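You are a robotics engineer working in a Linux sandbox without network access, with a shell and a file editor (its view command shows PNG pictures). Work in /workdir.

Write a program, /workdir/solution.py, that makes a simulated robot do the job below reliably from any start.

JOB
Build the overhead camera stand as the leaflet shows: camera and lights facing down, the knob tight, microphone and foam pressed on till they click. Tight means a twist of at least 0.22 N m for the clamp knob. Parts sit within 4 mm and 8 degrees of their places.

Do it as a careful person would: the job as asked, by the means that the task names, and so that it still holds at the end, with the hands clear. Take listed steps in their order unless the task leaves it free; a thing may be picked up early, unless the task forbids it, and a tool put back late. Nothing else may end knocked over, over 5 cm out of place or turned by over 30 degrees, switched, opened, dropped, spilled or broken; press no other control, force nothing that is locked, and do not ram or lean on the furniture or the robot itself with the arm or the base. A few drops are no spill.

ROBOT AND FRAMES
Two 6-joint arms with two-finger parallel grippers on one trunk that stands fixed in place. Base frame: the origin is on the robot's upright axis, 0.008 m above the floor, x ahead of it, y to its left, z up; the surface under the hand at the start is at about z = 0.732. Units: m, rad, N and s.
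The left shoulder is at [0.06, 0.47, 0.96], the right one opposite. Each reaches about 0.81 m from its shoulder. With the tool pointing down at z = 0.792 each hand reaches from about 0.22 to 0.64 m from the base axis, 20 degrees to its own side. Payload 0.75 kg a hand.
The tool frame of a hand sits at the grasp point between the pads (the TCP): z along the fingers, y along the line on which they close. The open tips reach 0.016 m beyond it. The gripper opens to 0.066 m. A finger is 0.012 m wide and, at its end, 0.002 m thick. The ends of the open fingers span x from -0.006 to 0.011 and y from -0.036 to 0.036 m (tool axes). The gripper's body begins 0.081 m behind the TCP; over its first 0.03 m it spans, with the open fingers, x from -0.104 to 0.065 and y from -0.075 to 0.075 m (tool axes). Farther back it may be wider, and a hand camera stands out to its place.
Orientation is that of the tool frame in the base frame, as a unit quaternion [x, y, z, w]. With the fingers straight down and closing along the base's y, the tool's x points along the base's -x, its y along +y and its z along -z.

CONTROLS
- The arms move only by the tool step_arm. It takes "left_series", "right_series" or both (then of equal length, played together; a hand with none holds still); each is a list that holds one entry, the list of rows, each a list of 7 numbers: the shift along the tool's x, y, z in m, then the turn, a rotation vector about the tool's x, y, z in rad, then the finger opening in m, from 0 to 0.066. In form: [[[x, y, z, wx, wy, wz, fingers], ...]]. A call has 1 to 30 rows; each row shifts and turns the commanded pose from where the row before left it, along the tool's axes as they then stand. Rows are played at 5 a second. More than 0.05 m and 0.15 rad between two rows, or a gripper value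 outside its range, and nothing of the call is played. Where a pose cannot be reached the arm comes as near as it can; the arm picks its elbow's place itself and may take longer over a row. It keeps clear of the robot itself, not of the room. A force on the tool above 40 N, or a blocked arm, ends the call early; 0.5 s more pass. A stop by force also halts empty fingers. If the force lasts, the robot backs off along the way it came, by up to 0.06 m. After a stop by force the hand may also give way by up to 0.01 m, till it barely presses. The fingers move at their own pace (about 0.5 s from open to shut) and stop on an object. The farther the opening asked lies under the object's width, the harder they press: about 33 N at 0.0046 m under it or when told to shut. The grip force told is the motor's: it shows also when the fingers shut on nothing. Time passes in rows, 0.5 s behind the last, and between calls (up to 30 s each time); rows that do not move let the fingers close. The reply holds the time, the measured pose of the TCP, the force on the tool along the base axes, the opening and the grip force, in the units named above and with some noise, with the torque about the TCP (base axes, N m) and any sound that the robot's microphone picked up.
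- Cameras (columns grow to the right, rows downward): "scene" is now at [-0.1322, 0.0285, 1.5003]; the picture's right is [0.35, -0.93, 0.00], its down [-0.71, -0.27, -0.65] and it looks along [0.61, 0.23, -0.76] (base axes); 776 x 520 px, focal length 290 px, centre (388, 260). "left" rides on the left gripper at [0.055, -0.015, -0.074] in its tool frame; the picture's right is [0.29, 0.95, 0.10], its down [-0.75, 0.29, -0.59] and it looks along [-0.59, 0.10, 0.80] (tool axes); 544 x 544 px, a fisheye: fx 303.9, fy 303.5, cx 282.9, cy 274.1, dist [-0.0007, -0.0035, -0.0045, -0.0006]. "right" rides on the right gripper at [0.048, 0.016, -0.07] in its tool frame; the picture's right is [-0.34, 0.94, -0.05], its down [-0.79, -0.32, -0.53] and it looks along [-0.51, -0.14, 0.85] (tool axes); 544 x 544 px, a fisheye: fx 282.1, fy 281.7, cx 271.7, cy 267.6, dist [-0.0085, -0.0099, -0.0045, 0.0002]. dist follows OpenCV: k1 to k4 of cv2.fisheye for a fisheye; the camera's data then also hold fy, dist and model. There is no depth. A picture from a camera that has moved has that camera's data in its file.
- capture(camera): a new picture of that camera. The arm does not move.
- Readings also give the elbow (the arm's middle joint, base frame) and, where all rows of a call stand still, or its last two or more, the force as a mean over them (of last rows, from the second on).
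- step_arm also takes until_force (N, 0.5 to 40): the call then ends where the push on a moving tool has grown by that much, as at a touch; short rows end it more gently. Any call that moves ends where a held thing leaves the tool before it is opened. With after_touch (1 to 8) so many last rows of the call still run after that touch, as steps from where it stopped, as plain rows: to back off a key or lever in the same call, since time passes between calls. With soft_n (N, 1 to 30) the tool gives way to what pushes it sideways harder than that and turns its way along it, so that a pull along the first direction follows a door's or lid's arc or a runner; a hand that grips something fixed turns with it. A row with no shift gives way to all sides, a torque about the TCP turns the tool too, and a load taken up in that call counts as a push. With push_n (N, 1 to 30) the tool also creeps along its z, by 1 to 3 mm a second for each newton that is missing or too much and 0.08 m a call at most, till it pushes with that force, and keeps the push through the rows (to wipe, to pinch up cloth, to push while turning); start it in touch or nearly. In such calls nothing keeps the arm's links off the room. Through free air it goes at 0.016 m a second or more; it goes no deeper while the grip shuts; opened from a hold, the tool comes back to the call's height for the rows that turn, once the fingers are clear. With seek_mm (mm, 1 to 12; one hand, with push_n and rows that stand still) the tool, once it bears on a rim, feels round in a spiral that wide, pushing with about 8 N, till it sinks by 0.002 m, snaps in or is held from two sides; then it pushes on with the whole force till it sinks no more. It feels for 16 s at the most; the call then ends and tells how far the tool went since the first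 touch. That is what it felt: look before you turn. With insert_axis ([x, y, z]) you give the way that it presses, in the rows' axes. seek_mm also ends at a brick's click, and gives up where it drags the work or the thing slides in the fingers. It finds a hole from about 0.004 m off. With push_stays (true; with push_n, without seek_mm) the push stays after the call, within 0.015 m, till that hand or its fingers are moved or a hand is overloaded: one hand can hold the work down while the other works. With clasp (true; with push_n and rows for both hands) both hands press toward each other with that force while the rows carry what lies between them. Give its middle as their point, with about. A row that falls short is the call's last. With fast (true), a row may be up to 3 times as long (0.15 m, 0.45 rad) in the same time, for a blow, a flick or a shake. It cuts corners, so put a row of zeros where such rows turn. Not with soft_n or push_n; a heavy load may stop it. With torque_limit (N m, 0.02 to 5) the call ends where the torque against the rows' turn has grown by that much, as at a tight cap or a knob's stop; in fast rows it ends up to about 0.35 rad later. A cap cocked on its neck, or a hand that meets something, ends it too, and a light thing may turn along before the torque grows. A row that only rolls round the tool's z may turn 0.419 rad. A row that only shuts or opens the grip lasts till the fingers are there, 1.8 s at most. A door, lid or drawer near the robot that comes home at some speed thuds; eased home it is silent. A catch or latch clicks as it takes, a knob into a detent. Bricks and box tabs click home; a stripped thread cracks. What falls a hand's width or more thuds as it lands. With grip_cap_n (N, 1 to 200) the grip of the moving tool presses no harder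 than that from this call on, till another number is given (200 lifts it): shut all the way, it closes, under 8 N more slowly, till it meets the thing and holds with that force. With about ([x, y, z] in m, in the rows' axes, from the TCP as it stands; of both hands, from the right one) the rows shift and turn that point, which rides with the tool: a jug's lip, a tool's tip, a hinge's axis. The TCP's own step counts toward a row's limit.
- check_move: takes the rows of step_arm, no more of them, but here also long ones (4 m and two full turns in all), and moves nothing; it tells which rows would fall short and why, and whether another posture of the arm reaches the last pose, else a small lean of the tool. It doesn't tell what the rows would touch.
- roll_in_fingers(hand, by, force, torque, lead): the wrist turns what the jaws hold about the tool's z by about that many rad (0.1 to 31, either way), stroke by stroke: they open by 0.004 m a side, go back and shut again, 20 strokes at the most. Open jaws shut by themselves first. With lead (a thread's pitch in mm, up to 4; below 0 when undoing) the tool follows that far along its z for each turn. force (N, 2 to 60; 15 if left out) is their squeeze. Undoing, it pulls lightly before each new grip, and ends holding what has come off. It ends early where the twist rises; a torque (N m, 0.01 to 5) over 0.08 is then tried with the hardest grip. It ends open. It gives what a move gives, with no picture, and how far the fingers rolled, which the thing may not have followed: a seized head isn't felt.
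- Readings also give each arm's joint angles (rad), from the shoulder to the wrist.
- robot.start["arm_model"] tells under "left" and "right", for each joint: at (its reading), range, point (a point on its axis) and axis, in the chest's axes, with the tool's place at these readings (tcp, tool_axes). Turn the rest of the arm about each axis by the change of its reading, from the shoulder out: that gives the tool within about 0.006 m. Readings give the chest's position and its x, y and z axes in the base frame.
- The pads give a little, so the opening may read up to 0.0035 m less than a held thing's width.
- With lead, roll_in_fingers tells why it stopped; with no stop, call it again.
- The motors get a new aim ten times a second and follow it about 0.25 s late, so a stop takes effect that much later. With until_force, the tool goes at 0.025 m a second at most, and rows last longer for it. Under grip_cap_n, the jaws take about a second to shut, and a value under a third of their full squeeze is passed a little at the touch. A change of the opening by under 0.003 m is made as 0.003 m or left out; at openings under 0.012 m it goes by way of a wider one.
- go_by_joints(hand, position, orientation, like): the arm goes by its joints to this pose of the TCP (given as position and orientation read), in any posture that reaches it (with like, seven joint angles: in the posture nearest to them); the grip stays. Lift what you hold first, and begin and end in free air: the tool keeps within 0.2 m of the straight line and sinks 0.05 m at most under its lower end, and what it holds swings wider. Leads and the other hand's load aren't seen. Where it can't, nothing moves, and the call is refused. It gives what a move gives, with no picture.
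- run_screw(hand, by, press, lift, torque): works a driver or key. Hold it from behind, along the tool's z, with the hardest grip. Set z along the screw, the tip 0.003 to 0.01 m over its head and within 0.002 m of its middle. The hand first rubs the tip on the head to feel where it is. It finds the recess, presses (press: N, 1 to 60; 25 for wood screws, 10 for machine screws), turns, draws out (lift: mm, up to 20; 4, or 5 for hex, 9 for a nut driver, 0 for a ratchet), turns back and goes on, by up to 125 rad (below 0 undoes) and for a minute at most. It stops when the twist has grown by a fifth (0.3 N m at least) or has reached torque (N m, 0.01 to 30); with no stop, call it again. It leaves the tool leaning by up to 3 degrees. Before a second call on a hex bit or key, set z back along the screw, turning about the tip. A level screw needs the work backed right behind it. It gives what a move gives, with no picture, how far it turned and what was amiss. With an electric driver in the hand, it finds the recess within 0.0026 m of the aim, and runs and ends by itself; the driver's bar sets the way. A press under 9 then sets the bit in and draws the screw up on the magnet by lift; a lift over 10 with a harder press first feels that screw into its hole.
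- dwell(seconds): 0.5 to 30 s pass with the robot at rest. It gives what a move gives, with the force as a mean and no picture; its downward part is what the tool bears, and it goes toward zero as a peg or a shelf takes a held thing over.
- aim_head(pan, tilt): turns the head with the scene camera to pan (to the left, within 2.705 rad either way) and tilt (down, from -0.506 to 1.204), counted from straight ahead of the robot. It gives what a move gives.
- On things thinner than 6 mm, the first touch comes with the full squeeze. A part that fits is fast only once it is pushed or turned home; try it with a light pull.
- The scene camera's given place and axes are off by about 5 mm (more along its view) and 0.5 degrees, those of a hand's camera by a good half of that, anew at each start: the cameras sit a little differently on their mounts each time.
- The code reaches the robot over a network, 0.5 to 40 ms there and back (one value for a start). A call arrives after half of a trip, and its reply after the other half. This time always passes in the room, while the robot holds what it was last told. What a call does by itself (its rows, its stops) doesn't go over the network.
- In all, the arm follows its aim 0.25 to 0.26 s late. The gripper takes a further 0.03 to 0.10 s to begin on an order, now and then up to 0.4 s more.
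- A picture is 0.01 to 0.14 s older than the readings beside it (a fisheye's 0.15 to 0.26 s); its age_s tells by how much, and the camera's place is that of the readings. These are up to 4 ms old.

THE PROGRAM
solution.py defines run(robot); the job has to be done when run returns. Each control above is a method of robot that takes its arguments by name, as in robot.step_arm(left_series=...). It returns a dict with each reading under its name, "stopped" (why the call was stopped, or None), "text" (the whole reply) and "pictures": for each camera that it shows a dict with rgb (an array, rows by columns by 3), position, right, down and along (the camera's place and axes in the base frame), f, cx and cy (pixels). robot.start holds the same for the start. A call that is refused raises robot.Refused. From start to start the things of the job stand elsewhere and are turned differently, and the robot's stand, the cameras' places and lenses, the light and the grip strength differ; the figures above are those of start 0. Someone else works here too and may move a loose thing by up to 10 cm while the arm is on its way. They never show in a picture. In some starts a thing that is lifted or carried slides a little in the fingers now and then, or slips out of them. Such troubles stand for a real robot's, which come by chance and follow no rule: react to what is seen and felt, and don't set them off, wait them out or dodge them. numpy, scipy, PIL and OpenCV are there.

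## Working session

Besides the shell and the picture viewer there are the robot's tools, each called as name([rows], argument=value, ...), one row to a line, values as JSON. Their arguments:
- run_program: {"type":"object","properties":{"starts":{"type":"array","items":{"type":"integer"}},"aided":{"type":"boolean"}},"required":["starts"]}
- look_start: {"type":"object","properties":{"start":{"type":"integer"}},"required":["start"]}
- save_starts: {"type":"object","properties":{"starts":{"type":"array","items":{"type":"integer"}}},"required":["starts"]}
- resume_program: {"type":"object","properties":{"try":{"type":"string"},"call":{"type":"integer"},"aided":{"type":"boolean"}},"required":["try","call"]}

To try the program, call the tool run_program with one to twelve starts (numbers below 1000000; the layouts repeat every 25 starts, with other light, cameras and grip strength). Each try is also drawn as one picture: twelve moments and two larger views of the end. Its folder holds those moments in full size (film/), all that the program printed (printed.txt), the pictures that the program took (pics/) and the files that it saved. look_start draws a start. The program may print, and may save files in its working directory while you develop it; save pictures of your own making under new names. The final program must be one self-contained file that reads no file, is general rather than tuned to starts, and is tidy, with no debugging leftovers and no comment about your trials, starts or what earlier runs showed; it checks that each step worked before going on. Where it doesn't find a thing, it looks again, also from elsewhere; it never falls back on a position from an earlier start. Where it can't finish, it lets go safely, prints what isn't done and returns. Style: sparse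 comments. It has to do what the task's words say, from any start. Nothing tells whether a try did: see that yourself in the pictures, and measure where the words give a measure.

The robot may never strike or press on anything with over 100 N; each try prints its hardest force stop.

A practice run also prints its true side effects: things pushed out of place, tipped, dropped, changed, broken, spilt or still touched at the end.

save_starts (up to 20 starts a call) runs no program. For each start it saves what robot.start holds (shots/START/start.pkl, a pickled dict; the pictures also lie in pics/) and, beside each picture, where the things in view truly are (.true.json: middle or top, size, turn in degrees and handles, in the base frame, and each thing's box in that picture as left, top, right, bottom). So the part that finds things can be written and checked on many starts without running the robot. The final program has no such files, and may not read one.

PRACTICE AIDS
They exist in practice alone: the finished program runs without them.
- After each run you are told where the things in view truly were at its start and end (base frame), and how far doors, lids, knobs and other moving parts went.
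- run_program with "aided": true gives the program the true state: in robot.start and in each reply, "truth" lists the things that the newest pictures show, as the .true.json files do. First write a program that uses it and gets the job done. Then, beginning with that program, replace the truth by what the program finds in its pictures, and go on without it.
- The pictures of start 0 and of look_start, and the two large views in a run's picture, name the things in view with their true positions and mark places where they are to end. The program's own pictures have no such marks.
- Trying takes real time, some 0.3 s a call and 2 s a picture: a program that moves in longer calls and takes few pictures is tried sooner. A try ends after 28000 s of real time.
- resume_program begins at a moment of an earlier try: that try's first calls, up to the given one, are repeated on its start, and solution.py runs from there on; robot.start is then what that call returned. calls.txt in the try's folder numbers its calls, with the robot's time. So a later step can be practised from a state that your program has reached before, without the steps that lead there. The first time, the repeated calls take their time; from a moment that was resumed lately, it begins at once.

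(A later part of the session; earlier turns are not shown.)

```bash
cd /workdir; cat src/g_space.py; grep -h -E 'plan (first|second) light' runs/0{31,32,34,35,36,43,47,58}_start*/log.txt /dev/null -H | awk -F'[()]' '{print $1, $(NF-2)}' | sed 's#runs/##; s#/log.txt:# #' | awk '$NF>3.0' | awk '!s[$1 $4]++' | cut -c1-130
```

```text
# ---------------------------------------------------------------- free space

@functools.lru_cache(64)
def hand_balls(opening):
    """Balls that cover the hand, as rows of centre and radius in the tool's frame."""
    finger = []
    for z in (15.6, 11, 5, -2, -10, -19, -30):
        u = (16 - z) / 46
        finger += [(x, y, z, 0.4 + 1.5 * u) for x in np.linspace(-1.3 - 16 * u, 8.4 + 9 * u, 3)
                   for y in (0.4 + 4 * u, 1.6 + 20 * u)]
    finger += [(x, 14, z, 15) for x in (-12, 2, 17) for z in (-46, -66)]
    balls = [(x, k * (y + opening / MM / 2), z, r) for x, y, z, r in finger for k in (-1, 1)]
    balls += [(x, y, -95, 20) for x in (-10, 10) for y in range(-63, 64, 21)]
    balls += [(x, y, z, r) for x, z, r in ((53, -76, 18), (33, -88, 16), (-87, -113, 27), (-52, -125, 24))
              for y in (-12, 12)]
    balls += [(0, 0, -130, 31), (0, 0, -165, 36), (0, 0, -200, 38)]
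    return np.array(balls) * MM


def load_balls(thing, local):
    points = thing.shape.edges[:, :3]
    points = points[np.unique((points / 0.008).round(), axis=0, return_index=True)[1]]
    return np.c_[apply(local, points), np.full(len(points), 2 * MM)]


LEVERS = np.array([3, 3, 3, 1, 1, 0.7])
LIFTS = np.array([(0, -a, b, 0, (a - b) / 2, 0) for a, b in ((0.12, 0), (0.25, 0), (0.3, 0.3), (0.45, 0.15), (0.75, 0.4))])


class Space:
    """What one arm has to keep clear of just now."""

    def __init__(self, world, arm, leave_out=(), alone=False):
        self.arm, self.floor, self.board = arm, world.table_height, world.board
        self.groups = [(t.middle, t.shape.radius, t.solids) for t in world.things
                       if t.known and not t.rides_on(arm) and t not in leave_out]
        self.groups.append((np.zeros(3), 9, world.room))
        for other in world.arms:
            for q in [other.q, *other.intent] if other is not arm and not alone else ():
                frames = other.frames(q)
                load = placed(other.held.shape.solids, frames[-1] @ other.held.local) if other.held else []
                self.groups.append((frames[3][:3, 3], 0.36, arm_solids(other, q) + load))

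    def clearance(self, centres, radii, worth=1):
        points = centres.reshape(-1, 3)
        room = np.minimum(points[:, 2] - self.floor, 0.1)
        for middle, radius, solids in self.groups:
            near = np.flatnonzero(((points - middle) ** 2).sum(1) < (radius + 0.065) ** 2)
            for some in np.array_split(near, 1 + len(near) // 8000) if len(near) else ():
                room[some] = np.minimum(room[some], -depth_in(solids, points[some]))
        return ((room.reshape(centres.shape[:-1]) - radii) * worth).min(-1)

    def around_hand(self, T, opening):
        """The hand's clearance, that of its bulky parts counting for less."""
        balls = hand_balls(opening)
        return self.clearance(apply(T, balls[:, :3]), balls[:, 3], np.where(balls[:, 3] > 0.01, 0.3, 1))

    def around_forearm(self, q):
        return self.clearance(apply(self.arm.frames(q)[2], np.outer(np.linspace(0.05, 0.27, 6), Z)), 0.038)

    def around_arm(self, q):
        """The clearance of the hand, its load and the forearm in each posture."""
        arm, balls = self.arm, hand_balls(self.arm.width)
        if arm.held:
            balls = np.vstack([balls, load_balls(arm.held, arm.held.local)])
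        return np.minimum(self.clearance(apply(arm.frames(q)[-1], balls[:, :3]), balls[:, 3]), self.around_forearm(q))

    def lookouts(self, point, distance, elevation=55 * DEG, bearing=None, across=np.zeros(3)):
        """Postures from which the hand's camera sees a point, the best first; across is a line of sight to avoid."""
        arm = self.arm
        outward = heading(point - arm.shoulder[:3, 3])
        far, high, side, roll, lean = (a.ravel() for a in np.meshgrid(
            distance * np.array([1, 1.25, 1.6, 2.1]), np.arange(10, 86, 15) * DEG, np.arange(-80, 81, 20) * DEG,
            np.array([0, -50, 50, -100, 100, -150, 150]) * DEG, np.array([12, 24]) * DEG))
        T = turn(2, outward + side) @ turn(1, high - np.pi / 2) @ DOWN
        eyes = point - far[:, None] * T[:, :3, 2]
        T = T @ turn(2, roll) @ turn(1, lean)
        T = moved(T, eyes - apply(T, arm.mount[:3, 3]))
        q = arm.postures(T)
        cost = 4 * np.log(far / distance) + ((high - elevation) / 0.4) ** 2 + 3 * (unit(point - eyes) @ across) ** 2
        cost += (side / 1.5) ** 2 if bearing is None else (wrap(outward + side - bearing) / 0.4) ** 2
        cost = (cost[:, None] + 0.5 * strain(q) + 0.35 * abs(q - arm.q).max(-1)).ravel()
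        order = np.argsort(cost)[:np.isfinite(cost).sum()]
        solids = [s for _, _, group in self.groups for s in group if depth_in([s], point[None])[0] < -0.02]
        for some in np.array_split(order, 1 + len(order) // 30) if len(order) else ():
            postures = q.reshape(-1, 6)[some]
            yield from postures[(self.around_arm(postures) > 0.025) & ~hidden(solids, point, eyes[some // 2], 4 * MM)]


class Route:
    """Joint postures that lead an arm to a goal through free space."""

    def __init__(self, space, goal):
        self.space, self.arm, self.ends = space, space.arm, np.array([space.arm.q, goal])
        self.room_at_ends, self.margin, self.allowance, self.cramped = space.around_arm(self.ends), None, None, False

    def stops(self):
        for self.margin, self.allowance in np.array([(28, 1.5), (11, 3.5), (4.5, 3), (1, 3), (1, 9)]) * MM:
            self.cramped = self.margin < 0.01
            if (way := self.shortest()) is not None:
                return self.eased(way) if self.arm.held else way
        raise Trouble(f"no free way for the {self.arm.name} arm")

    def free(self, q):
        """Which of the postures keep the margin; near the ends less will do."""
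        least = np.minimum(0.65 * self.room_at_ends, self.room_at_ends - self.allowance)
        away = np.maximum(norm((q[:, None] - self.ends) * LEVERS, axis=2) - 0.25, 0)
        return self.space.around_arm(q) > np.minimum((least + 1.5 * self.margin * away).min(1), self.margin)

    def open_between(self, a, b):
        return self.free(np.linspace(a, b, 2 + int(norm((b - a) * LEVERS) / 0.08))).all()

    def waypoints(self):
        arm = self.arm
        for q in self.ends:
            T = arm.frames(q)[-1]
            backed = [arm.joints(moved(T, up * Z - back * T[:3, 2]), q)
                      for back, up in ((0.04, 0), (0.09, 0), (0.15, 0), (0, 0.04), (0, 0.1), (0.05, 0.05),
                                       (0.08, 0.08 * T[2, 2]), (0.16, 0.12 * T[2, 2]))]
            yield from backed + [p + lift for p in (q, backed[1]) for lift in LIFTS]
            for far, up in ((0.04, 0.002), (0.08, 0.01), (0.12, 0.04), (0.12, 0.15)) if self.margin < 0.02 or arm.held else ():
                yield from (arm.joints(moved(T, far * side + up * Z), q) for side in spins(12)[:, :3, 0])
        if self.cramped:
            yield from self.escapes
        for between in np.linspace(*self.ends, 5)[1:-1]:
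            yield from [*between + LIFTS, np.r_[arm.home[:3], between[3:]]]

    def escapes(self):
        return [stop for q in self.ends[self.room_at_ends < 0.025] for stop in self.escape(q)]

    def escape(self, q):
        """Postures that wind up and away from a cramped one, grown in random steps."""
        chance, ways, start = np.random.default_rng(0), q[None, None], self.arm.frames(q)[-1][:3, 3]
        least = min(self.space.around_arm(q) - MM, MM)
        for _ in range(40):
            ways = ways[chance.integers(len(ways), size=400)]
            tips = ways[:, -1] + unit(chance.normal(size=(400, 6))) / LEVERS * np.linspace(0, 0.16, 400)[:, None]
            gone, room = self.arm.frames(tips)[-1][:, :3, 3] - start, self.space.around_arm(tips)
            costs = np.where(room > least, -norm(gone, axis=1) - gone[:, 2] - 3 * room, np.inf)
            ways = np.hstack([ways, tips[:, None]])[list(spread_out(tips * LEVERS, costs, 60, 0.14))]
        return ways[0]

    def shortest(self):
        stops = np.clip(list(self.waypoints()), LOWEST + 0.05, HIGHEST - 0.05)
        stops = np.vstack([self.ends, stops[self.free(stops)]])
        costs = norm((stops[:, None] - stops) * LEVERS, axis=2)
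        if self.arm.held:
            costs = np.array([self.risk(np.stack(np.broadcast_arrays(start, stops), 1)) for start in stops])
        queue, reached = [(0, 0, [0])], set()
        while queue:
            _, gone, way = heapq.heappop(queue)
            if way[-1] in reached or len(way) > 1 and not self.open_between(*stops[way[-2:]]):
                continue
            if way[-1] == 1:
                return stops[way]
            reached.add(way[-1])
            for i, cost in enumerate(gone + 0.3 + costs[way[-1]]):
                heapq.heappush(queue, (cost + costs[i, 1], cost, way + [i]))
        return None

    def risk(self, ways):
        """The ways' lengths, weighted by the harm of a fall: worse from higher up, near the table's edge and far out."""
        held, legs = self.arm.held, np.diff(ways, axis=1)
        T = self.arm.frames(ways[:, :-1] + np.linspace(0.125, 0.875, 4).reshape(4, 1, 1, 1) * legs)[-1]
        point = apply(T, apply(held.local, held.shape.middle))
        _, y, z = np.moveaxis(apply(inv(self.space.board.pose), point), -1, 0)
        leeway = np.maximum([y + 0.2, 0.78 - norm((abs(point) - abs(self.arm.shoulder[:3, 3]))[..., :2], axis=-1)], 0)
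        height = np.maximum(z, 0.07)
        harm = height * (6 + 120 * np.exp(-leeway / (0.6 * height)).sum(0))
        return (norm(legs * LEVERS, axis=2) * (1 + harm.mean(0))).sum(1)

    def eased(self, way):
        """Bends the way so that the load travels low and well over the table."""
        chance, self.margin, self.allowance = np.random.default_rng(0), max(self.margin, 0.02), 1.5 * MM
        counts = 1 + (norm(np.diff(way, axis=0) * LEVERS, axis=1) / 0.9).astype(int)
        way = np.vstack([np.linspace(a, b, n, endpoint=False) for a, b, n in zip(way, way[1:], counts)] + [way[-1]])
        for spread, i in itertools.product(np.geomspace(0.4, 0.1, 8), range(1, len(way) - 1)):
            options = np.tile(way[i - 1:i + 2], (100, 1, 1))
            options[1:, 1] += spread * (chance.normal(size=(99, 6)) / LEVERS * chance.random((99, 1))
                                        + chance.random((99, 2)) @ (way[[i - 1, i + 1]] - way[i]))
            risks = self.risk(options)
            risks[((options[:, 1] < LOWEST + 0.04) | (options[:, 1] > HIGHEST - 0.04)).any(1)] = np.inf
            better = options[np.argsort(risks)[:(risks < risks[0]).sum() + 1]]
            for a, b, c in better[self.free(better[:, 1])][:12:2]:
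                if self.open_between(a, b) and self.open_between(b, c):
                    way[i] = b
                    break
        return way
031_start86 1080 plan first light  left [0.375 -0.086 0.910] lean 30 w 40 7
031_start89 1092 plan second light  left [0.392 0.148 0.913] lean 89 w 39 12.8
032_start101 1282 plan second light  left [0.521 -0.004 0.908] lean 31 w 38 7
032_start105 1294 plan first light  left [0.468 -0.049 0.895] lean 60 w 37 7.5
032_start106 2637 plan first light  runs/032_start106/log.txt:2637 plan first light 
032_start108 1082 plan second light  left [0.410 0.216 0.897] lean 82 w 40 7.6
032_start110 1001 plan second light  left [0.507 -0.009 0.897] lean 46 w 38 4.8
032_start113 1217 plan second light  left [0.370 0.064 0.896] lean 75 w 40 6.2
032_start119 1276 plan first light  left [0.452 -0.090 0.895] lean 30 w 38 10.4
034_start106 1378 plan first light  left [0.496 -0.036 0.902] lean 30 w 38 8.3
035_start113 1120 plan second light  left [0.370 0.063 0.897] lean 75 w 40 5.7
036_start126 1254 plan second light  left [0.520 -0.004 0.908] lean 31 w 38 8.3
036_start135 1024 plan second light  left [0.507 -0.009 0.898] lean 46 w 38 5.5
043_start155 1260 plan first light  left [0.468 -0.050 0.895] lean 30 w 37 8.4
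043_start156 1440 plan first light  left [0.496 -0.035 0.902] lean 30 w 38 8.4
047_start154 1108 plan second light  left [0.412 0.116 0.904] lean 70 w 39 4.8
047_start159 1169 plan first light  left [0.445 -0.076 0.906] lean 30 w 38 7.6
047_start160 1092 plan second light  left [0.508 -0.009 0.897] lean 45 w 38 5.1
047_start162 1575 plan second light  runs/047_start162/log.txt:1575 plan second light 
047_start164 1061 plan second light  left [0.393 0.150 0.912] lean 90 w 39 8.7
047_start169 1151 plan first light  left [0.452 -0.089 0.896] lean 30 w 38 10.7
047_start193 1463 plan first light  runs/047_start193/log.txt:1463 plan first light 
058_start175 1501 plan second light  left [0.330 0.171 0.891] lean 90 w 39 8.2
058_start176 1207 plan second light  left [0.523 -0.014 0.908] lean 31 w 38 7.4
058_start181 1405 plan first light  left [0.494 -0.034 0.903] lean 30 w 38 7.1
058_start183 1050 plan second light  left [0.409 0.217 0.896] lean 90 w 40 8.7
```

```bash
cd /workdir; python3 dev/mont.py 400 058_start173 137 141 1071 1073 1074 1075 1084 1085; cat src/i_find.py
```

```text
# ---------------------------------------------------------------- finding things

CELL, ABOVE_TABLE = 0.003, 0.018
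CHART = np.stack(np.meshgrid(np.arange(0.17, 0.9, CELL), np.arange(-0.72, 0.72, CELL), 0), -1)[:, :, 0]


def chart_of(world, view, floors=()):
    """The view's colours as seen from above, without the known things; the last layer is what isn't bare table."""
    P = apply(inv(view.pose), CHART.reshape(-1, 3) + (world.table_height + ABOVE_TABLE) * Z).reshape(CHART.shape)
    uv = view.project(P)
    seen = view.inside(uv) & (P[..., 2] > 0)
    chart = np.dstack([view.sample(uv, tint.copy(), cv2.INTER_LINEAR) * seen for tint in np.moveaxis(view.tints, 2, 0)[:-1]])
    world.obscure(view, None)
    view.blockers += placed(floors, inv(view.pose))
    covered = np.zeros(seen.shape, np.uint8)
    covered[::2, ::2] = cv2.dilate(chart.max(2), np.ones((3, 3)))[::2, ::2] > 0.15
    covered[covered > 0] = np.concatenate([hidden(view.blockers, np.zeros(3), some, 1.5 * MM)
                                           for some in np.array_split(P[covered > 0], 30)])
    chart *= 1 - cv2.dilate(covered, np.ones((3, 3)))[..., None]
    return np.dstack([chart, chart.sum(2).clip(0, 1) + 0.6 * ~seen]).astype(np.float32)


def hints(world, chart, thing, most=3):
    """Places where the chart has a patch of the thing's colours and size, the likeliest first."""
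    shape, R = thing.shape, thing.rests[0]
    layers = [chart[..., colour].copy() for colour in thing.kind.colours]
    half = int(shape.radius / CELL) + 5
    best = np.zeros(chart.shape[:2], np.float32)
    for S in spins(24 if shape.radius > 0.05 else 3):
        figure = np.zeros((2 * half + 1,) * 2, np.float32)
        for piece in shape.corners:
            outline = ((piece - shape.middle) @ (S[:2, :3] @ R).T / CELL + half).round().astype(np.int32)
            cv2.fillConvexPoly(figure, cv2.convexHull(outline), 1)
        rim = cv2.dilate(figure, np.ones((11, 11))) - cv2.dilate(figure, np.ones((5, 5)))
        shares = np.array([cv2.filter2D(layer, -1, figure / figure.sum()) for layer in layers])
        around = cv2.filter2D(0.7 * sum(layers) + 0.8 * chart[..., -1], -1, rim / rim.sum())
        best = np.maximum(best, np.minimum(shares.sum(0), 0.2 + 4 * shares.min(0)) - around)
    found = []
    while len(found) < most and best.max() > 0.12:
        row, column = divmod(best.argmax(), best.shape[1])
        found.append((best.max(), CHART[row, column] + (world.table_height + ABOVE_TABLE) * Z))
        cv2.circle(best, (int(column), int(row)), half - 3, 0, -1)
    return found


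def lying(thing, point):
    """The ways in which a thing may lie around a point."""
    count = 60 if thing.shape.radius > 0.05 else 24
    for R in thing.rests:
        alike = (thing.kind.sides or count) if abs(R[2, 2]) > 0.999 else 1
        yield from thing.around(point, spins(count)[:count // alike, :3, :3] @ R)


def search(world, view, thing, seeds, reach, doubt=doubt_of(6 * MM, 0.2)):
    """The best match near any of the seed poses, which may be off to the side by reach. The first wins a near tie."""
    world.obscure(view, thing)
    shape, seeds, up = thing.shape, inv(view.pose) @ np.array(list(seeds)), view.pose[2, :3]
    pixel = norm(apply(seeds[0], shape.middle)) / view.focal[0]
    blur = 2 if shape.radius > 45 * pixel and reach > 0.01 and view.lens is not None else 1
    A = adjoint(pose(p=shape.middle))
    large = shape.radius > 0.05 and thing.kind.seat and reach > 0.015
    schedules = ((4, 3, 2), (9, 6, 3, 2), (25, 15, 15, 9, 6, 3, 2))[:3 if large else 2]

    def slide(M):
        match = view.slide(shape, M, int(min(reach / pixel, 100)), blur)
        before, after = apply(M, shape.middle), apply(match.M, shape.middle)
        if unit(after) @ up < -0.45:
            match.M = moved(match.M, after * (before @ up / (after @ up) - 1))
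        return match

    def refine(starts):
        matches = [view.fit(shape, M, M, A @ doubt @ A.T, reaches) for M in starts for reaches in schedules]
        for match in matches:
            match.score *= min(1, 1.8 * match.count / (1 + len(shape.seen_from(inv(match.M)[:3, 3]))))
        return max(matches, key=lambda match: match.merit * (1.06 if match in matches[:2] else 1))

    slid = sorted(map(slide, seeds), key=lambda match: -match.score)
    by_face = {tuple((up @ match.M[:3, :3]).round()): match for match in slid[::-1] if match.score > 0.5 * slid[0].score}
    best = refine([seeds[0]] + [match.M for match in dict.fromkeys([*slid[:5], *by_face.values()])])
    if 0.25 < best.score < 0.7 and doubt[3, 3] > 0.01:
        middle = apply(best.M, shape.middle)
        nearer = [moved(best.M, -share * middle) for share in (0.05, 0.1, 0.15, 0.2) if large]
        best = refine([best.M] + [turned(best.M, rot(0.4 * axis), middle) for axis in spins(6)[:, :3, 0]] + nearer)
    return refine([best.M, thing.lookalike(best.M)]) if large else best


LEVEL = doubt_of([0.015, 0.015, 0.02], [0.002, 0.002, 0.1])
FLAT = doubt_of([2 * MM, 2 * MM, 0.2 * MM], [3e-4, 3e-4, 0.005])
PLAIN_FIRST = ("yoke", "boom", "battery", "weight", "foam", "camera", "post", "first light", "second light",
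               "microphone", "spacer", "knob", "washer")


class Scout:
    """Moves the cameras about, finds the things and keeps track of them."""

    def __init__(self, robot):
        self.arms = [Arm(robot, "left", 1), Arm(robot, "right", -1)]
        self.things = {name: Thing(name, kind) for name, kind in KIT.items()}
        self.board, self.leaflet, self.base = (self.things[name] for name in ("board", "leaflet", "base"))
        self.parts = [self.things[name] for name in PLAIN_FIRST]
        self.world = World(robot, self.arms, list(self.things.values()))
        self.board_places = self.board_votes = None

    def other(self, arm):
        return self.arms[arm is self.arms[0]]

    def stand(self):
        return [thing for thing in self.world.things if thing.known and thing.rides_on(self.base)]

    def carrier(self, thing):
        return self.things[thing.kind.seat[0]]

    def seat(self, thing):
        return self.carrier(thing).pose @ pose(p=np.array(thing.kind.seat[1:]) * self.world.scale * MM)

    def go(self, arm, q, spread=True, again=True):
        """Travels to a posture, in a second go if the arm merely fell short on the way."""
        route = Route(Space(self.world, arm), q)
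        try:
            arm.travel(route.stops()[1:], 0.3 if route.cramped else 0.8 if arm.held else 1)
        except Trouble as trouble:
            if again and str(trouble).endswith("out of reach"):
                return self.go(arm, q, spread, again=False)
            raise
        if spread and not arm.held and arm.opening < WIDEST and route.space.around_hand(arm.pose, WIDEST) > 4 * MM:
            arm.set_fingers(WIDEST)

    def park(self, *arms):
        for arm in arms:
            if abs(arm.q - arm.home).max() > 0.1:
                self.go(arm, arm.home)

    def position(self, arm, point, distance, **how):
        """Brings a hand's camera to where it sees a point."""
        q = next(Space(self.world, arm).lookouts(point, distance, **how), None)
        if q is None:
            raise Trouble(f"the {arm.name} hand can't look there")
        self.go(arm, q)

    def look(self, point, distance, arms=None, **how):
        """A picture of a point by the nearest hand that can see it."""
        for arm in arms or sorted(self.arms, key=lambda arm: (bool(arm.held), -arm.side * point[1])):
            with contextlib.suppress(Trouble):
                if not self.other(arm).held:
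                    self.park(self.other(arm))
                self.position(arm, point, distance, **how)
                return self.world.capture(arm)
        raise Trouble("no hand can look there")

    def track(self, view, thing, seeds=()):
        """Refines a thing's pose, or finds it near one of the seed poses. Returns None if too little of it shows."""
        if thing.squashed:
            return None
        match = self.world.match(view, thing)
        good = match.count >= 10 and match.score > 0.42 and match.surprise < 60
        log_match(self.world, view, thing, match, "track", good)
        if len(seeds) and not (good and match.score > 0.64):
            rival = search(self.world, view, thing, [*seeds] + [thing.lookalike(thing.pose)] * (thing.kind.sides == 2), 0.015)
            margin = 1.17 + 0.6 * norm(np.cross(rival.M[:3, 2], match.M[:3, 2]))
            better = rival.merit > margin * match.merit and rival.score * rival.count > match.score * match.count
            log_match(self.world, view, thing, rival, "rival", rival.score > 0.52 and (better or not good))
            if rival.score > 0.52 and (better or not good):
                self.adopt(view, thing, rival, thing.parent)
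                return True
        if good:
            self.world.absorb(view, thing, match)
        return bool(good) if good or match.count > 0.6 * len(thing.shape.seen_from(inv(match.M)[:3, 3])) else None

    def adopt(self, view, thing, match, parent=None, doubt=doubt_of(0.01, 0.2)):
        match.M[:3, 3] *= self.world.scale / self.world.drawn_scale
        self.world.put(thing, view.pose @ match.M, doubt, parent)
        self.world.absorb(view, thing, match)

    def supported(self, thing, T):
        """Whether a part in this pose would lie on the table or on the stand, rather than in the air or inside it."""
        points = apply(T, thing.shape.edges[:, :3])
        foot = points[:, 2].min() - self.world.table_height
        depths = depth_in([s for each in self.stand() if each is not thing for s in each.solids], points)
        return -0.012 < foot < 0.04 or depths.max() > -5 * MM and (depths > 2 * MM).mean() < 0.1

    def recognise(self, view, thing, point, reach, seeds=(), least=0.55):
        """Tries to find the thing lying near a point."""
        world, doubt = self.world, LEVEL if thing is self.base else doubt_of(6 * MM, 0.2)
        match = search(world, view, thing, [*seeds, *lying(thing, point)], reach, doubt)
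        T = view.pose @ match.M
        rivals = [other for other in self.parts if other.known and other is not thing
                  and norm(other.middle - apply(T, thing.shape.middle)) < 0.016]
        good = match.score > least and (thing is self.base or self.supported(thing, T) and all(
            other.parent is None and other.kind.draw is not thing.kind.draw and other.score < match.score for other in rivals))
        log_match(self.world, view, thing, match, "recognise foot %.0f" % ((apply(T, thing.shape.points)[:, 2].min() - world.table_height) / MM), good)
        if good:
            thing.score = match.score
            self.adopt(view, thing, match, doubt=doubt)
            for other in rivals if thing is not self.base else ():
                world.forget(other)
        return good

    def spot_base(self, view, least=0.55):
        """Tries to find the base anywhere in a view."""
        return any(self.recognise(view, self.base, point + 0.025 * Z, 0.03, least=least)
                   for _, point in hints(self.world, chart_of(self.world, view), self.base, 5))

    def disputed(self, view, thing):
        """Whether a fresh search in this view has the thing lying another way."""
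        rival = search(self.world, view, thing, [thing.pose, *lying(thing, thing.middle)], 0.016)
        log_match(self.world, view, thing, rival, "dispute %.2f" % norm(gap(thing.pose, thing.nearest(view.pose @ rival.M))[3:]), True)
        return rival.score > 0.47 and norm(gap(thing.pose, thing.nearest(view.pose @ rival.M))[3:]) > 0.4

    def scan(self, view, leave_out=None):
        """Takes in what a view shows, and returns leads to the missing things: strength, place and thing."""
        world, eye, leads = self.world, view.pose[:3, 3], []
        if view.camera in self.arms:
            self.survey(view)
            for thing in [self.base, *self.parts]:
                loose = thing.known and thing.parent is None and thing is not leave_out
                if loose and norm(thing.middle - eye) < 0.27 + 1.5 * thing.shape.radius:
                    world.loosen(thing, doubt_of([0.5 * MM, 0.5 * MM, 0.1 * MM], [3e-4, 3e-4, 0.003]))
                    lost = self.track(view, thing) is False
                    if lost and thing is self.base:
                        self.spot_base(view)
                    elif lost:
                        world.forget(thing)
        missing = [thing for thing in self.parts if thing.local is None]
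        chart = chart_of(world, view, self.base.solids) if missing else None
        for thing in missing:
            for strength, point in hints(world, chart, thing):
                strength *= self.credit(eye, point)
                if strength > 0.3 and not thing.known and norm(point - eye) < 0.3 + 2 * thing.shape.radius:
                    self.recognise(view, thing, point, 0.02, least=0.5 if thing.shape.radius > 0.05 else 0.55)
                leads.append((strength, point, thing))
        return leads

    def credit(self, eye, point):
        """How likely a patch of colour is a missing part rather than the leaflet or the room."""
        on_leaflet = hidden(self.leaflet.solids, eye, point[None], 0.025)[0]
        return (0.4 if on_leaflet else 1) * (0.4 if depth_in(self.board.solids, point[None])[0] < -0.09 else 1)

    def find(self, wanted):
        """Follows up the head's and the hands' leads, and combs the table, till the wanted things are known."""
        if all(thing.known for thing in wanted):
            return True
        with contextlib.suppress(Trouble):
            self.park(*self.arms)
        leads = self.scan(self.world.capture(self.world.head))
        for thing in wanted:
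            leads += [(0.7, point, thing) for point in thing.trail[-2:]]
            if thing.tried and self.carrier(thing) in self.stand():
                leads.append((0.38, apply(self.seat(thing), thing.shape.middle + 0.015 * Z), thing))
        for strength, floor, xs, ys in ((0.42, self.board, (-0.27, 0, 0.27), (0.02,)),
                                        (0.34, self.base, (-0.05, 0.05), (-0.11, -0.04)),
                                        (0.3, self.board, (-0.4, -0.14, 0.14, 0.4), (-0.13, 0.16))):
            leads += [(strength, apply(floor.pose, (x, y, 0.02 if floor is self.base else 0.01)), None) for x in xs for y in ys]
        visited = [self.base.middle + Z]
        while len(visited) < 36 and (missing := [thing for thing in wanted if not thing.known]):
            leads = [(strength, point, thing) for strength, point, thing in leads if thing in [None, *missing]
                     and strength > 0.1 and norm(point - visited, axis=1).min() > 0.04]
            if not leads:
                break
            points = np.array([lead[1] for lead in leads])
            taken = [s for thing in self.parts if thing.known for s in thing.solids] + self.world.room
            worth = np.where(depth_in(taken, points - 4 * MM * Z) > -6 * MM, 0.2, 1) * [lead[0] for lead in leads]
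            visited.append(points[np.argmax(worth - 0.3 * norm((points - visited[-1])[:, :2], axis=1))])
            log("lead", visited[-1], [(round(float(l[0]), 2), l[2] and l[2].name) for l in leads if (l[1] == visited[-1]).all()])
            try:
                view = self.look(visited[-1], 0.23, elevation=65 * DEG)
            except Trouble:
                continue
            leads += self.scan(view)
            for thing in missing if len(missing) < 3 else ():
                if not thing.known:
                    self.recognise(view, thing, visited[-1], 0.06, least=0.62)
        return all(thing.known for thing in wanted)

    def calibrate(self, arm):
        """Learns the errors of an arm and its camera from the fingers and from three views of the base."""
        world, base = self.world, self.base
        world.sight_fingers(world.capture(arm))
        outward, good = heading(base.middle - arm.shoulder[:3, 3]), 0
        for distance, elevation, side in 2 * ((0.28, 55, 0), (0.2, 40, 0.6), (0.22, 70, -0.8), (0.3, 45, -0.4)):
            view = self.look(base.middle, distance, [arm], elevation=elevation * DEG, bearing=outward + side)
            good += self.track(view, base) or self.recognise(view, base, base.middle, 0.11, [base.pose])
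            if good == 3:
                return view.balance(view.spots(base.shape, inv(view.pose) @ base.pose)[0])
        raise Trouble(f"the {arm.name} camera doesn't show the base")

    def prepare(self):
        world, base = self.world, self.base
        for arm in self.arms:
            arm.resync()
            arm.travel([arm.home])
        for pan, tilt in ((0, 0.9), (0.2, 0.8), (-0.2, 1.0)):
            view = world.aim_head(pan, tilt)
            view.balance(view.project(apply(inv(view.pose), [(0.1, y, 0.74) for y in np.linspace(-0.3, 0.3, 25)])))
            if self.spot_base(view, 0.48):
                break
        else:
            raise Trouble("can't find the base")
        world.put(base, base.pose, LEVEL)
        for arm in self.arms:
            world.table_height = base.pose[2, 3] - 8 * MM
            self.calibrate(arm)
        self.track(view, base)
        view.balance(view.spots(base.shape, inv(view.pose) @ base.pose)[0])
        self.furnish(view)
        self.find_wall(view)
        log("prepared: scale", world.scale, "table", world.table_height, [a.offsets * 1000 for a in self.arms], [a.white for a in self.arms])
        self.park(*self.arms)

    def furnish(self, view):
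        """Finds the leaflet and the board in the head's picture."""
        world, eye, (x, y, _) = self.world, view.pose[:3, 3], self.base.middle
        world.table_height = z = self.base.pose[2, 3] - 8 * MM * world.scale
        seeds = [moved(turn(2, yaw * DEG), [0.7, 0, z + up]) for yaw in range(-114, -65, 8) for up in (-0.03, 0, 0.03)]
        T = view.pose @ search(world, view, self.leaflet, seeds, 0.3, doubt_of(0.04, [0.003, 0.003, 0.1])).M
        self.leaflet.size = np.clip((z - eye[2]) / (T[2, 3] - eye[2]), 0.85, 1.15)
        world.redraw()
        world.put(self.leaflet, moved(T, (self.leaflet.size - 1) * (T[:3, 3] - eye)), LEVEL)
        seeds = [moved(turn(2, yaw * DEG), [x + 0.05, y, self.base.pose[2, 3]]) for yaw in np.arange(-108, -71, 1.5)]
        self.board.local = view.pose @ search(world, view, self.board, seeds, 0.13, 16 * FLAT).M
        grid = np.array(np.meshgrid(np.arange(-18, 19, 3), np.arange(-75, 76, 3), np.linspace(-2, 2, 7))).reshape(3, -1).T
        self.board_places = self.board.pose @ moved(turn(2, grid[:, 2] * DEG), grid * [MM, MM, 0])
        self.board_votes = 30.0 * (abs(grid[:, 1]) < 10) - norm(grid, axis=1) / 10
        log_view(view, [self.board, self.leaflet, self.base], "furnish")

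    def find_wall(self, view):
        """Takes the line where the wood ends, left of the board, for the foot of the wall with the window sill."""
        xs = np.arange(-0.46, -0.72, -0.004)
        strip = np.stack(np.meshgrid(xs, np.linspace(-0.12, 0.2, 30), -0.008), -1)[:, :, 0]
        rgb = np.log(view.sample(view.project(apply(inv(view.pose) @ self.board.pose, strip))).clip(1))
        warmth = np.median(rgb[..., 0] - rgb[..., 2], 0)
        end = xs[(warmth[:-4] - warmth[4:]).argmax()]
        end = min(end, apply(inv(self.board.pose), (0.35, 0.55, 0.75))[0])
        wall, sill = slab((-2, end), (-2, 2), (-1, 2)), slab((-2, end + 0.045), (-2, -0.08), (0.14, 0.21))
        self.world.room = [DECK, *placed([wall, sill], self.board.pose)]
        log("wall", end, xs[(warmth[:-4] - warmth[4:]).argmax()], apply(self.board.pose, np.array([end, 0, 0])))

    def survey(self, view):
        """Adds a hand's view to the votes on where the faint board and its ribs lie."""
        world, board = self.world, self.board
        self.board_places[:, 2, 3] = self.base.pose[2, 3]
        self.board_votes += view.sweep(board.shape, self.board_places)
        M = inv(view.pose) @ self.board_places[self.board_votes.argmax()]
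        world.obscure(view, board)
        board.local = view.pose @ view.fit(board.shape, M, M, FLAT, (4, 3, 2)).M
        world.table_height = self.base.pose[2, 3] - 8 * MM * world.scale
        log("    board", board.pose[:3, 3], heading(board.pose[:3, 0]) / DEG)
```

View /workdir/tmp/a.png

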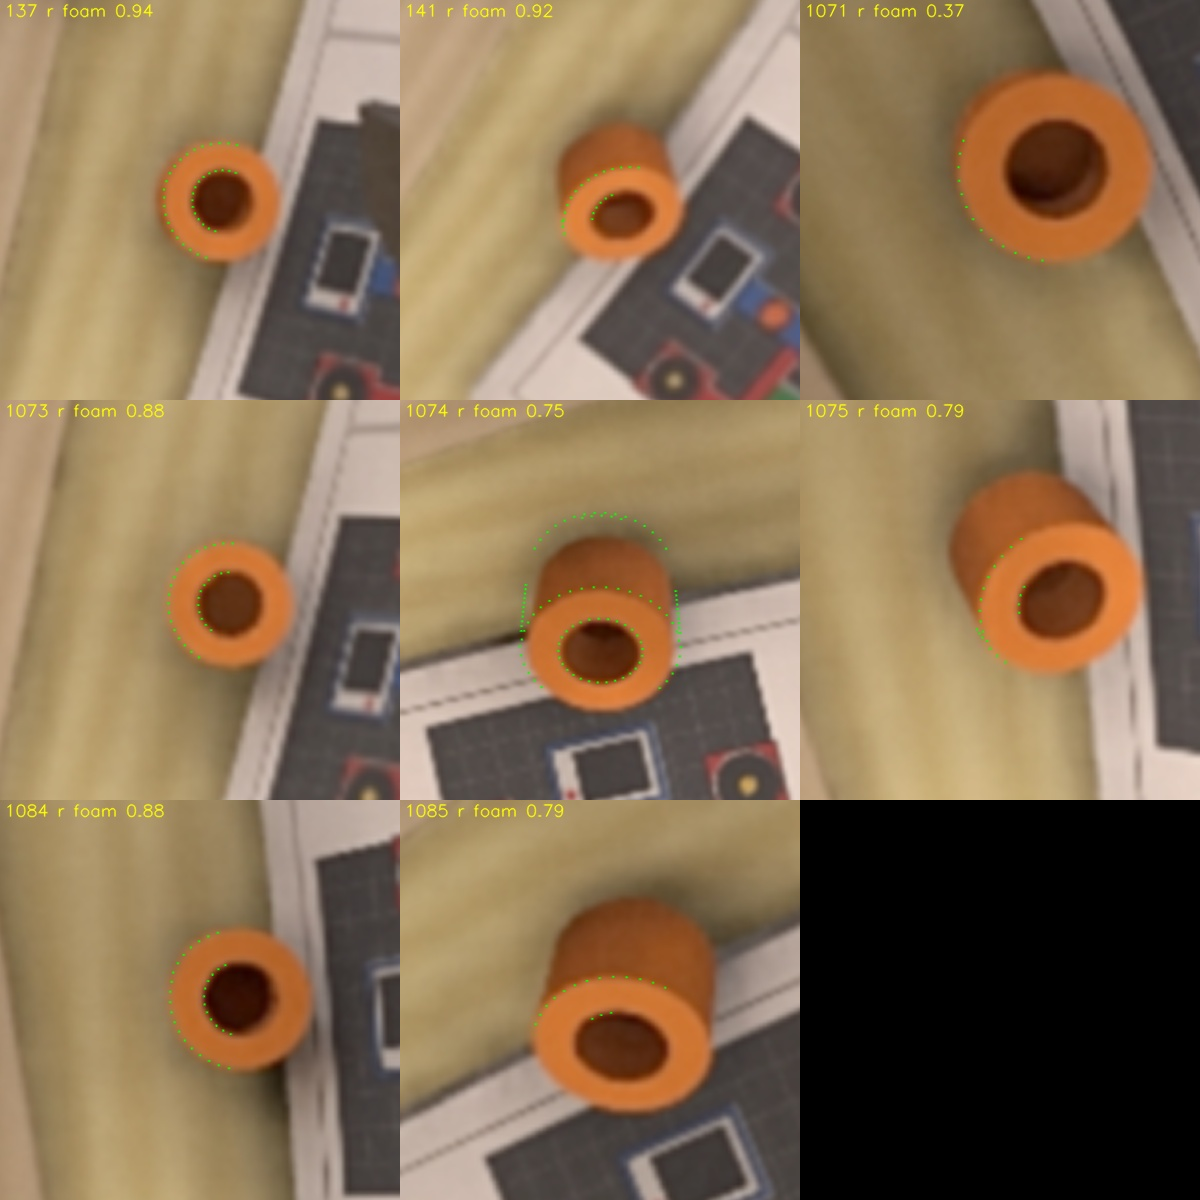

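```bash
cd /workdir; cat dev/ck.py; cat src/f_world.py; sed -n 1,200p dev/dbg.py | grep -n -A22 'def log_view'
```

```text
exec(open('/workdir/dev/data.py').read())
sys.path.insert(0,'/workdir/dev');import replay
def ck(run,n):
    n=max(int(os.path.basename(f)[:-4]) for f in glob.glob('/workdir/runs/%s/ck/*.pkl'%run) if int(os.path.basename(f)[:-4])<=n)
    class U(pickle.Unpickler):
        def persistent_load(s,i): return None if i=='robot' else KIT[i[1:]] if i[0]=='K' else globals()[i[1:]]
    b=U(open('/workdir/runs/%s/ck/%d.pkl'%(run,n),'rb')).load();b.world.redraw();return b
@functools.lru_cache(4)
def rec(run): return replay.load('/workdir/runs/'+run)
def pic(b,run,n):
    R=rec(run);n=next(i for i in range(n,len(R)) if R[i][0]=='capture');c=R[n][1]['camera'];k=sum(isinstance(r,dict) and c in r['pictures'] for _,_,r in R[:n])
    f=sorted(glob.glob('/workdir/runs/%s/pics/*_%s.png'%(run,c)),key=lambda f:int(os.path.basename(f).split('_')[0]))[k];p=dict(R[n][2]['pictures'][c],rgb=cv2.imread(f)[...,::-1].copy())
    for a in b.arms:
        a.read(next(r for _,_,r in R[n::-1] if isinstance(r,dict) and a.name+'_joint angles' in r))
    class F:
        def capture(camera): return {'pictures':{c:p}}
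        def dwell(seconds): return b.arms[0].reply
    b.world.robot=F;v=b.world.capture(b.world.head if c=='scene' else b.arms[c=='right']);v.rgb=p['rgb'];return v
def overlay(b,v,things,size=500):
    im=cv2.resize((255*(v.rgb/255.)**.75).astype('u1'),None,fx=2,fy=2,interpolation=cv2.INTER_CUBIC)
    for t in things:
        if t.known:
            for u in v.edges(t.shape,b.world.expect(v,t)[0])[1]: cv2.circle(im,(int(u[0]*32+8),int(u[1]*32+8)),20,(0,255,0),-1,cv2.LINE_AA,4)
    return im
_ck=ck
def ck(run,n):
    b=_ck(run,n);b.world.rest=None
    for a in b.arms: a.signs=np.array([-a.side,1,1,-a.side,1,-a.side])
    return b
def mview(o):
    class C: q=None;white=o['white']
    rgb=cv2.imread(o['meta']['file'])[...,::-1].copy();v=View(dict(o['meta'],rgb=rgb),C);v.rgb=rgb;v.blockers=np.split(o['blockers'].astype(float),np.cumsum(o['sizes'])[:-1]);return v
def crop(v,uvs,size=370,pad=14):
    al=uvs[0];c=(al.min(0)+al.max(0))/2;r=np.ptp(al,axis=0).max()/2+pad;z=size/2/r
    im=cv2.warpAffine((255*(v.rgb/255.)**.7).astype('u1'),np.array([[z,0,size/2-z*c[0]],[0,z,size/2-z*c[1]]]),(size,size),flags=cv2.INTER_CUBIC)
    for uv,col in zip(uvs,((255,0,255),(0,255,255))):
        for u in (uv-c)*z+size/2: cv2.circle(im,(int(u[0]*16),int(u[1]*16)),12,col,-1,cv2.LINE_AA,4)
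    return im
def shape_of(name,scale,draw=None):
    m=Shape(scale,KIT[name].pitch);(draw or KIT[name].draw)(m);return m.finish()
def dumps(): return [dict(o,run=os.path.basename(f)[2:-4]) for f in sorted(glob.glob('/workdir/tmp/m_*.pkl')) for o in pickle.load(open(f,'rb'))]
_ck2=ck
def ck(run,n):
    b=_ck2(run,n)
    if not hasattr(b.world,'room'): b.world.board=b.board; b.world.room=[DECK]
    return b


# ---------------------------------------------------------------- what is known

class Thing:
    def __init__(self, name, kind):
        self.name, self.kind = name, kind
        self.parent, self.local, self.shape, self.size = None, None, None, 1.0
        self.tried, self.trail, self.score, self.clicked = [], [], 0.0, False

    @property
    def known(self):
        return self.local is not None and (not isinstance(self.parent, Thing) or self.parent.known)

    @property
    def pose(self):
        return self.local if self.parent is None else self.parent.pose @ self.local

    @property
    def middle(self):
        return apply(self.pose, self.shape.middle)

    @property
    def solids(self):
        return placed(self.shape.solids, self.pose)

    @property
    def squashed(self):
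        return self.kind.soft and isinstance(self.parent, Arm) and self.parent.width < 0.85 * self.parent.grasp.width

    @property
    def twins(self):
        """The turns of the part that make no difference."""
        centre = pose(p=self.shape.middle * Z)
        return centre @ self.kind.twins @ inv(centre)

    def rests(self):
        """The rotations in which the part can lie, the steadiest first."""
        pieces = self.shape.corners
        centre = np.average([piece.mean(0) for piece in pieces], 0, [ConvexHull(piece).volume for piece in pieces])
        outline = apply(spins(1 if self.kind.keyed else 24), self.shape.points).reshape(-1, 3)
        planes = np.unique(ConvexHull(outline).equations.round(6), axis=0)
        heights = -(planes[:, :3] @ centre + planes[:, 3])
        steady = (depth_in([planes], centre + heights[:, None] * planes[:, :3]) > -1e-5) & (heights < 3 * heights.min())
        ups = []
        for up in -planes[steady, :3][np.argsort(heights[steady])]:
            if all(angle(self.kind.twins[:, :3, :3] @ up, other).min() > 0.3 for other in ups):
                ups.append(up)
        return [swing(up, Z) for up in ups] if self.kind.seat else [np.eye(3)]

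    def nearest(self, T):
        """Of the poses that are as good as T, the one that is turned the least against the present one."""
        poses = T @ self.twins
        return poses[(poses * self.pose)[:, :3, :3].sum((1, 2)).argmax()]

    def lookalike(self, T):
        """Pose T turned over about the part's first piece, which leaves much of the outline the same."""
        return turned(T, rot(np.pi * T[:3, 0]), apply(T, self.shape.corners[0].mean(0)))

    def mistrust(self, grasp):
        """A cost on grasps like those that were tried already."""
        return sum(1.5 * np.exp(-((self.twins @ T - grasp)[:, :3] ** 2 @ [5, 5, 5, 1e4]).sum(1).min()) for T in self.tried)

    def around(self, point, R):
        """The pose with this rotation that has the part's middle at the point."""
        return pose(R, point - R @ self.shape.middle)

    def rides_on(self, other):
        return self is other or self.parent is other or isinstance(self.parent, Thing) and self.parent.rides_on(other)


def doubt_of(shift, spin):
    return np.diag(np.r_[np.broadcast_to(shift, 3), np.broadcast_to(spin, 3)] ** 2)


def slab(x, y, z):
    return np.unique(ConvexHull(list(itertools.product(x, y, z))).equations.round(7), axis=0)


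SLACK = doubt_of(0.6 * MM, 0.0025)
DECK = slab((-0.4, 0.2), (-0.8, 0.8), (0, 0.92))


class World:
    """A Kalman filter over the arms' errors, the kit's scale and the things' poses on their parents."""

    def __init__(self, robot, arms, things):
        self.robot, self.arms, self.things, self.head = robot, arms, things, Head()
        keys = [(arm, field) for arm in arms for field in ("offsets", "root", "slack", "mount")]
        keys += [(self.head, "mount")] + [(thing, "local") for thing in things]
        self.slot = {key: slice(6 * i + 1, 6 * i + 7) for i, key in enumerate(keys)}
        self.P = np.zeros((6 * len(keys) + 1,) * 2)
        self.P[0, 0] = 0.03 ** 2
        self.scale, self.drawn_scale, self.table_height = 0.97, None, 0.74
        self.last_seen, self.rest = {arm: arm.q for arm in arms}, None
        self.board, self.room = things[0], [DECK, slab((-1, 2), (0.57, 1), (0, 2))]
        for arm in arms:
            self.add((arm, "offsets"), doubt_of([0.02, 0.01, 0.012], [0.045, 0.035, 0.03]))
            self.add((arm, "root"), doubt_of(1.5 * MM, 0.002))
            self.add((arm, "slack"), SLACK)
            self.add((arm, "mount"), doubt_of(2.6 * MM, 0.006))
        self.redraw()

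    def add(self, key, doubt):
        self.P[self.slot[key], self.slot[key]] += doubt

    def redraw(self):
        self.drawn_scale = self.scale
        for thing in self.things:
            thing.shape = Shape(self.scale * thing.size, thing.kind.pitch)
            thing.kind.draw(thing.shape)
            thing.shape.finish()

    def put(self, thing, T, doubt, parent=None):
        """Forgets what was known of a thing and starts from pose T."""
        for arm in self.arms:
            arm.held = thing if arm is parent else None if arm.held is thing else arm.held
        thing.parent, thing.local = parent, T if parent is None else inv(parent.pose) @ T
        slot = self.slot[thing, "local"]
        self.P[slot], self.P[:, slot] = 0, 0
        self.loosen(thing, doubt)

    def forget(self, thing):
        if thing.known:
            thing.trail.append(np.r_[thing.middle[:2], self.table_height + 0.02])
        self.put(thing, None, doubt_of(0, 0))

    def loosen(self, thing, doubt, pivot=None):
        A = adjoint(pose(p=thing.shape.middle if pivot is None else pivot))
        A[:, 5] *= thing.kind.sides > 0
        self.add((thing, "local"), A @ doubt @ A.T)

    def effect(self, owner, frame):
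        """How the state moves an arm's tool or a thing, as a step in the axes of frame."""
        J, back = np.zeros((6, len(self.P))), inv(frame)
        while isinstance(owner, Thing):
            J[:, self.slot[owner, "local"]] = adjoint(back @ owner.pose)
            owner = owner.parent
        if owner in self.arms:
            frames = owner.frames(owner.q)
            J[:, self.slot[owner, "offsets"]] = np.array([adjoint(back @ F)[:, 3 + a] for F, a in zip(frames, AXES)]).T
            J[:, self.slot[owner, "root"]] = adjoint(back @ owner.root)
            J[:, self.slot[owner, "slack"]] = adjoint(back @ frames[-1])
        return J

    def aim_head(self, pan, tilt):
        self.robot.aim_head(pan=pan, tilt=tilt)
        self.head.mount = None
        self.add((self.head, "mount"), doubt_of([0.005, 0.005, 0.01], 0.009))
        return self.capture(self.head)

    def capture(self, arm):
        """A picture taken at rest, since it is older than the readings."""
        if any(each.reply is not self.rest for each in self.arms):
            self.rest = self.robot.dwell(seconds=0.5)
            for each in self.arms:
                each.read(self.rest)
        picture = self.robot.capture(camera=arm.name)["pictures"][arm.name]
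        if arm is self.head:
            arm.mount = camera_pose(picture) if arm.mount is None else arm.mount
            return View(picture, arm)
        kept = np.exp(-norm((arm.q - self.last_seen[arm]) * [2, 2, 2, 1, 1, 1]))
        slot = self.slot[arm, "slack"]
        self.P[slot] *= kept
        self.P[:, slot] *= kept
        self.P[slot, slot] += (1 - kept ** 2) * SLACK
        arm.slack, self.last_seen[arm] = step(kept * gap(np.eye(4), arm.slack)), arm.q
        return View(picture, arm)

    def obscure(self, view, thing):
        """Tells the view what may hide the thing."""
        solids = [s for t in self.things if t.known and t is not thing for s in placed(t.shape.solids[t.kind.floors:], t.pose)]
        solids += [s for arm in self.arms if arm is not view.camera for s in arm_solids(arm, arm.q)]
        view.blockers = view.fingers + placed(solids, inv(view.pose))

    def expect(self, view, thing):
        """Where a fresh view should show the thing, how that depends on the state, and its covariance."""
        T, camera = thing.pose, view.pose
        M = inv(camera) @ T
        J = self.effect(thing, T) - self.effect(view.camera, T)
        J[:, self.slot[view.camera, "mount"]] = -adjoint(inv(M))
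        J[:3, 0] = inv(M)[:3, 3]
        M[:3, 3] *= self.drawn_scale / self.scale
        self.obscure(view, thing)
        return M, J, J @ self.P @ J.T + doubt_of(0.02 * MM, 1e-4)

    def match(self, view, thing):
        M, _, S = self.expect(view, thing)
        e, _, normal = view.edges(thing.shape, M)
        if len(e) < 6:
            return Match(M)
        slopes = view.slopes(M, e[:, :3], normal)[1]
        spread = np.sqrt(np.percentile(((slopes @ S) * slopes).sum(1), 85))
        tries = [(M, (3, 2, 2))]
        if spread > 1:
            tries.append((M, (7, 4, 3, 2)))
        if spread > 2.5:
            start = view.slide(thing.shape, M, int(min(3 * spread, 60))).M
            tries += [(start, (4, 3, 2)), (start, (11, 7, 4, 3, 2))]
        if spread > 10:
            starts = [view.slide(thing.shape, start, 100, 2).M for start in turn(2, [0, -0.09, 0.09]) @ M]
            tries += [(start, (40, 25, 25, 15, 15, 9, 5, 3, 2)) for start in [M, *starts]]
        matches = [view.fit(thing.shape, start, M, S, reaches) for start, reaches in tries]
        for match in matches:
            d = gap(M, match.M)
            match.surprise = d @ np.linalg.solve(S, d)
        return max(matches, key=lambda match: match.score * min(1, match.count / len(e)) - 0.002 * match.surprise)

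    def absorb(self, view, thing, match):
        M, J, S = self.expect(view, thing)
        self.update(J, S, gap(M, match.M), match.information)

    def pin(self, thing, change, information):
        """Takes it as measured that a thing's pose on its parent is off by this step."""
        J = np.eye(len(self.P))[self.slot[thing, "local"]]
        S = J @ self.P @ J.T + doubt_of(0.02 * MM, 1e-4)
        self.update(J, S, np.linalg.solve(np.linalg.inv(S) + information, information @ change), information)

    def update(self, J, S, change, information):
        gain = self.P @ J.T @ np.linalg.inv(S)
        self.P -= gain @ (S - np.linalg.inv(np.linalg.inv(S) + information)) @ gain.T
        self.P = (self.P + self.P.T) / 2
        dx = gain @ change
        self.scale *= 1 + dx[0]
        for (owner, field), slot in self.slot.items():
            value = getattr(owner, field)
            if value is not None:
                setattr(owner, field, value + dx[slot] if field == "offsets" else value @ step(dx[slot]))
        if abs(self.scale / self.drawn_scale - 1) > 0.002:
            self.redraw()

    def sight_fingers(self, view):
        """Corrects the camera's place on its hand by the look of the fingers."""
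        arm, shape = view.camera, finger_shape(view.camera.width)
        M, J = inv(arm.mount), np.zeros((6, len(self.P)))
        J[:, self.slot[arm, "mount"]] = -adjoint(arm.mount)
        S = J @ self.P @ J.T + doubt_of(0.1 * MM, 0.001)
        view.blockers = []
        match = max((view.fit(shape, start, M, S, reaches) for start in (M, view.slide(shape, M, 30).M)
                     for reaches in ((4, 3, 2), (16, 10, 6, 3, 2))), key=lambda match: match.score)
        view.blockers = view.fingers
        if match.score > 0.4:
            self.update(J, S, gap(M, match.M), match.information / 4)


def arm_solids(arm, q):
    """The arm's hand and forearm as convex solids in the base frame."""
    frames = arm.frames(q)
    hand, forearm = finger_shape(arm.width), Shape(1)
    for limits in (((-22, 22), (-75, 75), (-108, -80)), ((20, 66), (-26, 26), (-98, -62)),
                   ((-104, -20), (-22, 22), (-140, -96)), ((-30, 30), (-30, 30), (-230, -108))):
        hand.solid(list(itertools.product(*limits)))
    forearm.solid(list(itertools.product((-30, 30), (-30, 30), (-30, 300))))
    return placed(hand.solids, frames[-1]) + placed(forearm.solids, frames[2])
33:def log_view(v, things, tag):
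34-    v.blockers = []; log('    view', _save(v, [v.edges(t.shape, inv(v.pose) @ t.pose)[1] for t in things], tag, size=700), tag)
35-def log_arm(a, tag, *rest):
36-    log('  ', a.name[0], tag, *rest, 'F', a.force * 1.0, 'w %.1f' % (a.width * 1000), a.reply.get('heard', ''))
37-class Recorder:
38-    def __init__(s, robot):
39-        s._r = robot; s.start = robot.start; s.Refused = robot.Refused; s._f = open('rec.pkl', 'wb'); s._put('start', {}, robot.start)
40-    def _put(s, name, k, r):
41-        if isinstance(r, dict): r = dict(r, pictures={c: {a: b for a, b in p.items() if a != 'rgb'} for c, p in r.get('pictures', {}).items()})
42-        pickle.dump((name, k, r), s._f); s._f.flush()
43-    def __getattr__(s, name):
44-        def call(**k):
45-            _clock[0] += 1
46-            if _clock[0] > 2700: log('CAP'); raise SystemError('call cap')
47-            try: r = getattr(s._r, name)(**k)
48-            except s.Refused as e: s._put(name, k, str(e)); log('REFUSED', name, e); raise
49-            s._put(name, k, r); _clock[1] = r.get('time_s', _clock[1])
50-            if r.get('heard') or r.get('stopped'): log('EVENT', r.get('heard'), r.get('stopped'))
51-            for a in ('left', 'right'):
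52-                if norm(r.get(a + '_wrist_force', 0)) > 18: log('FORCE', a, r[a + '_wrist_force'])
53-            return r
54-        return call
55-class _P(pickle.Pickler):
```

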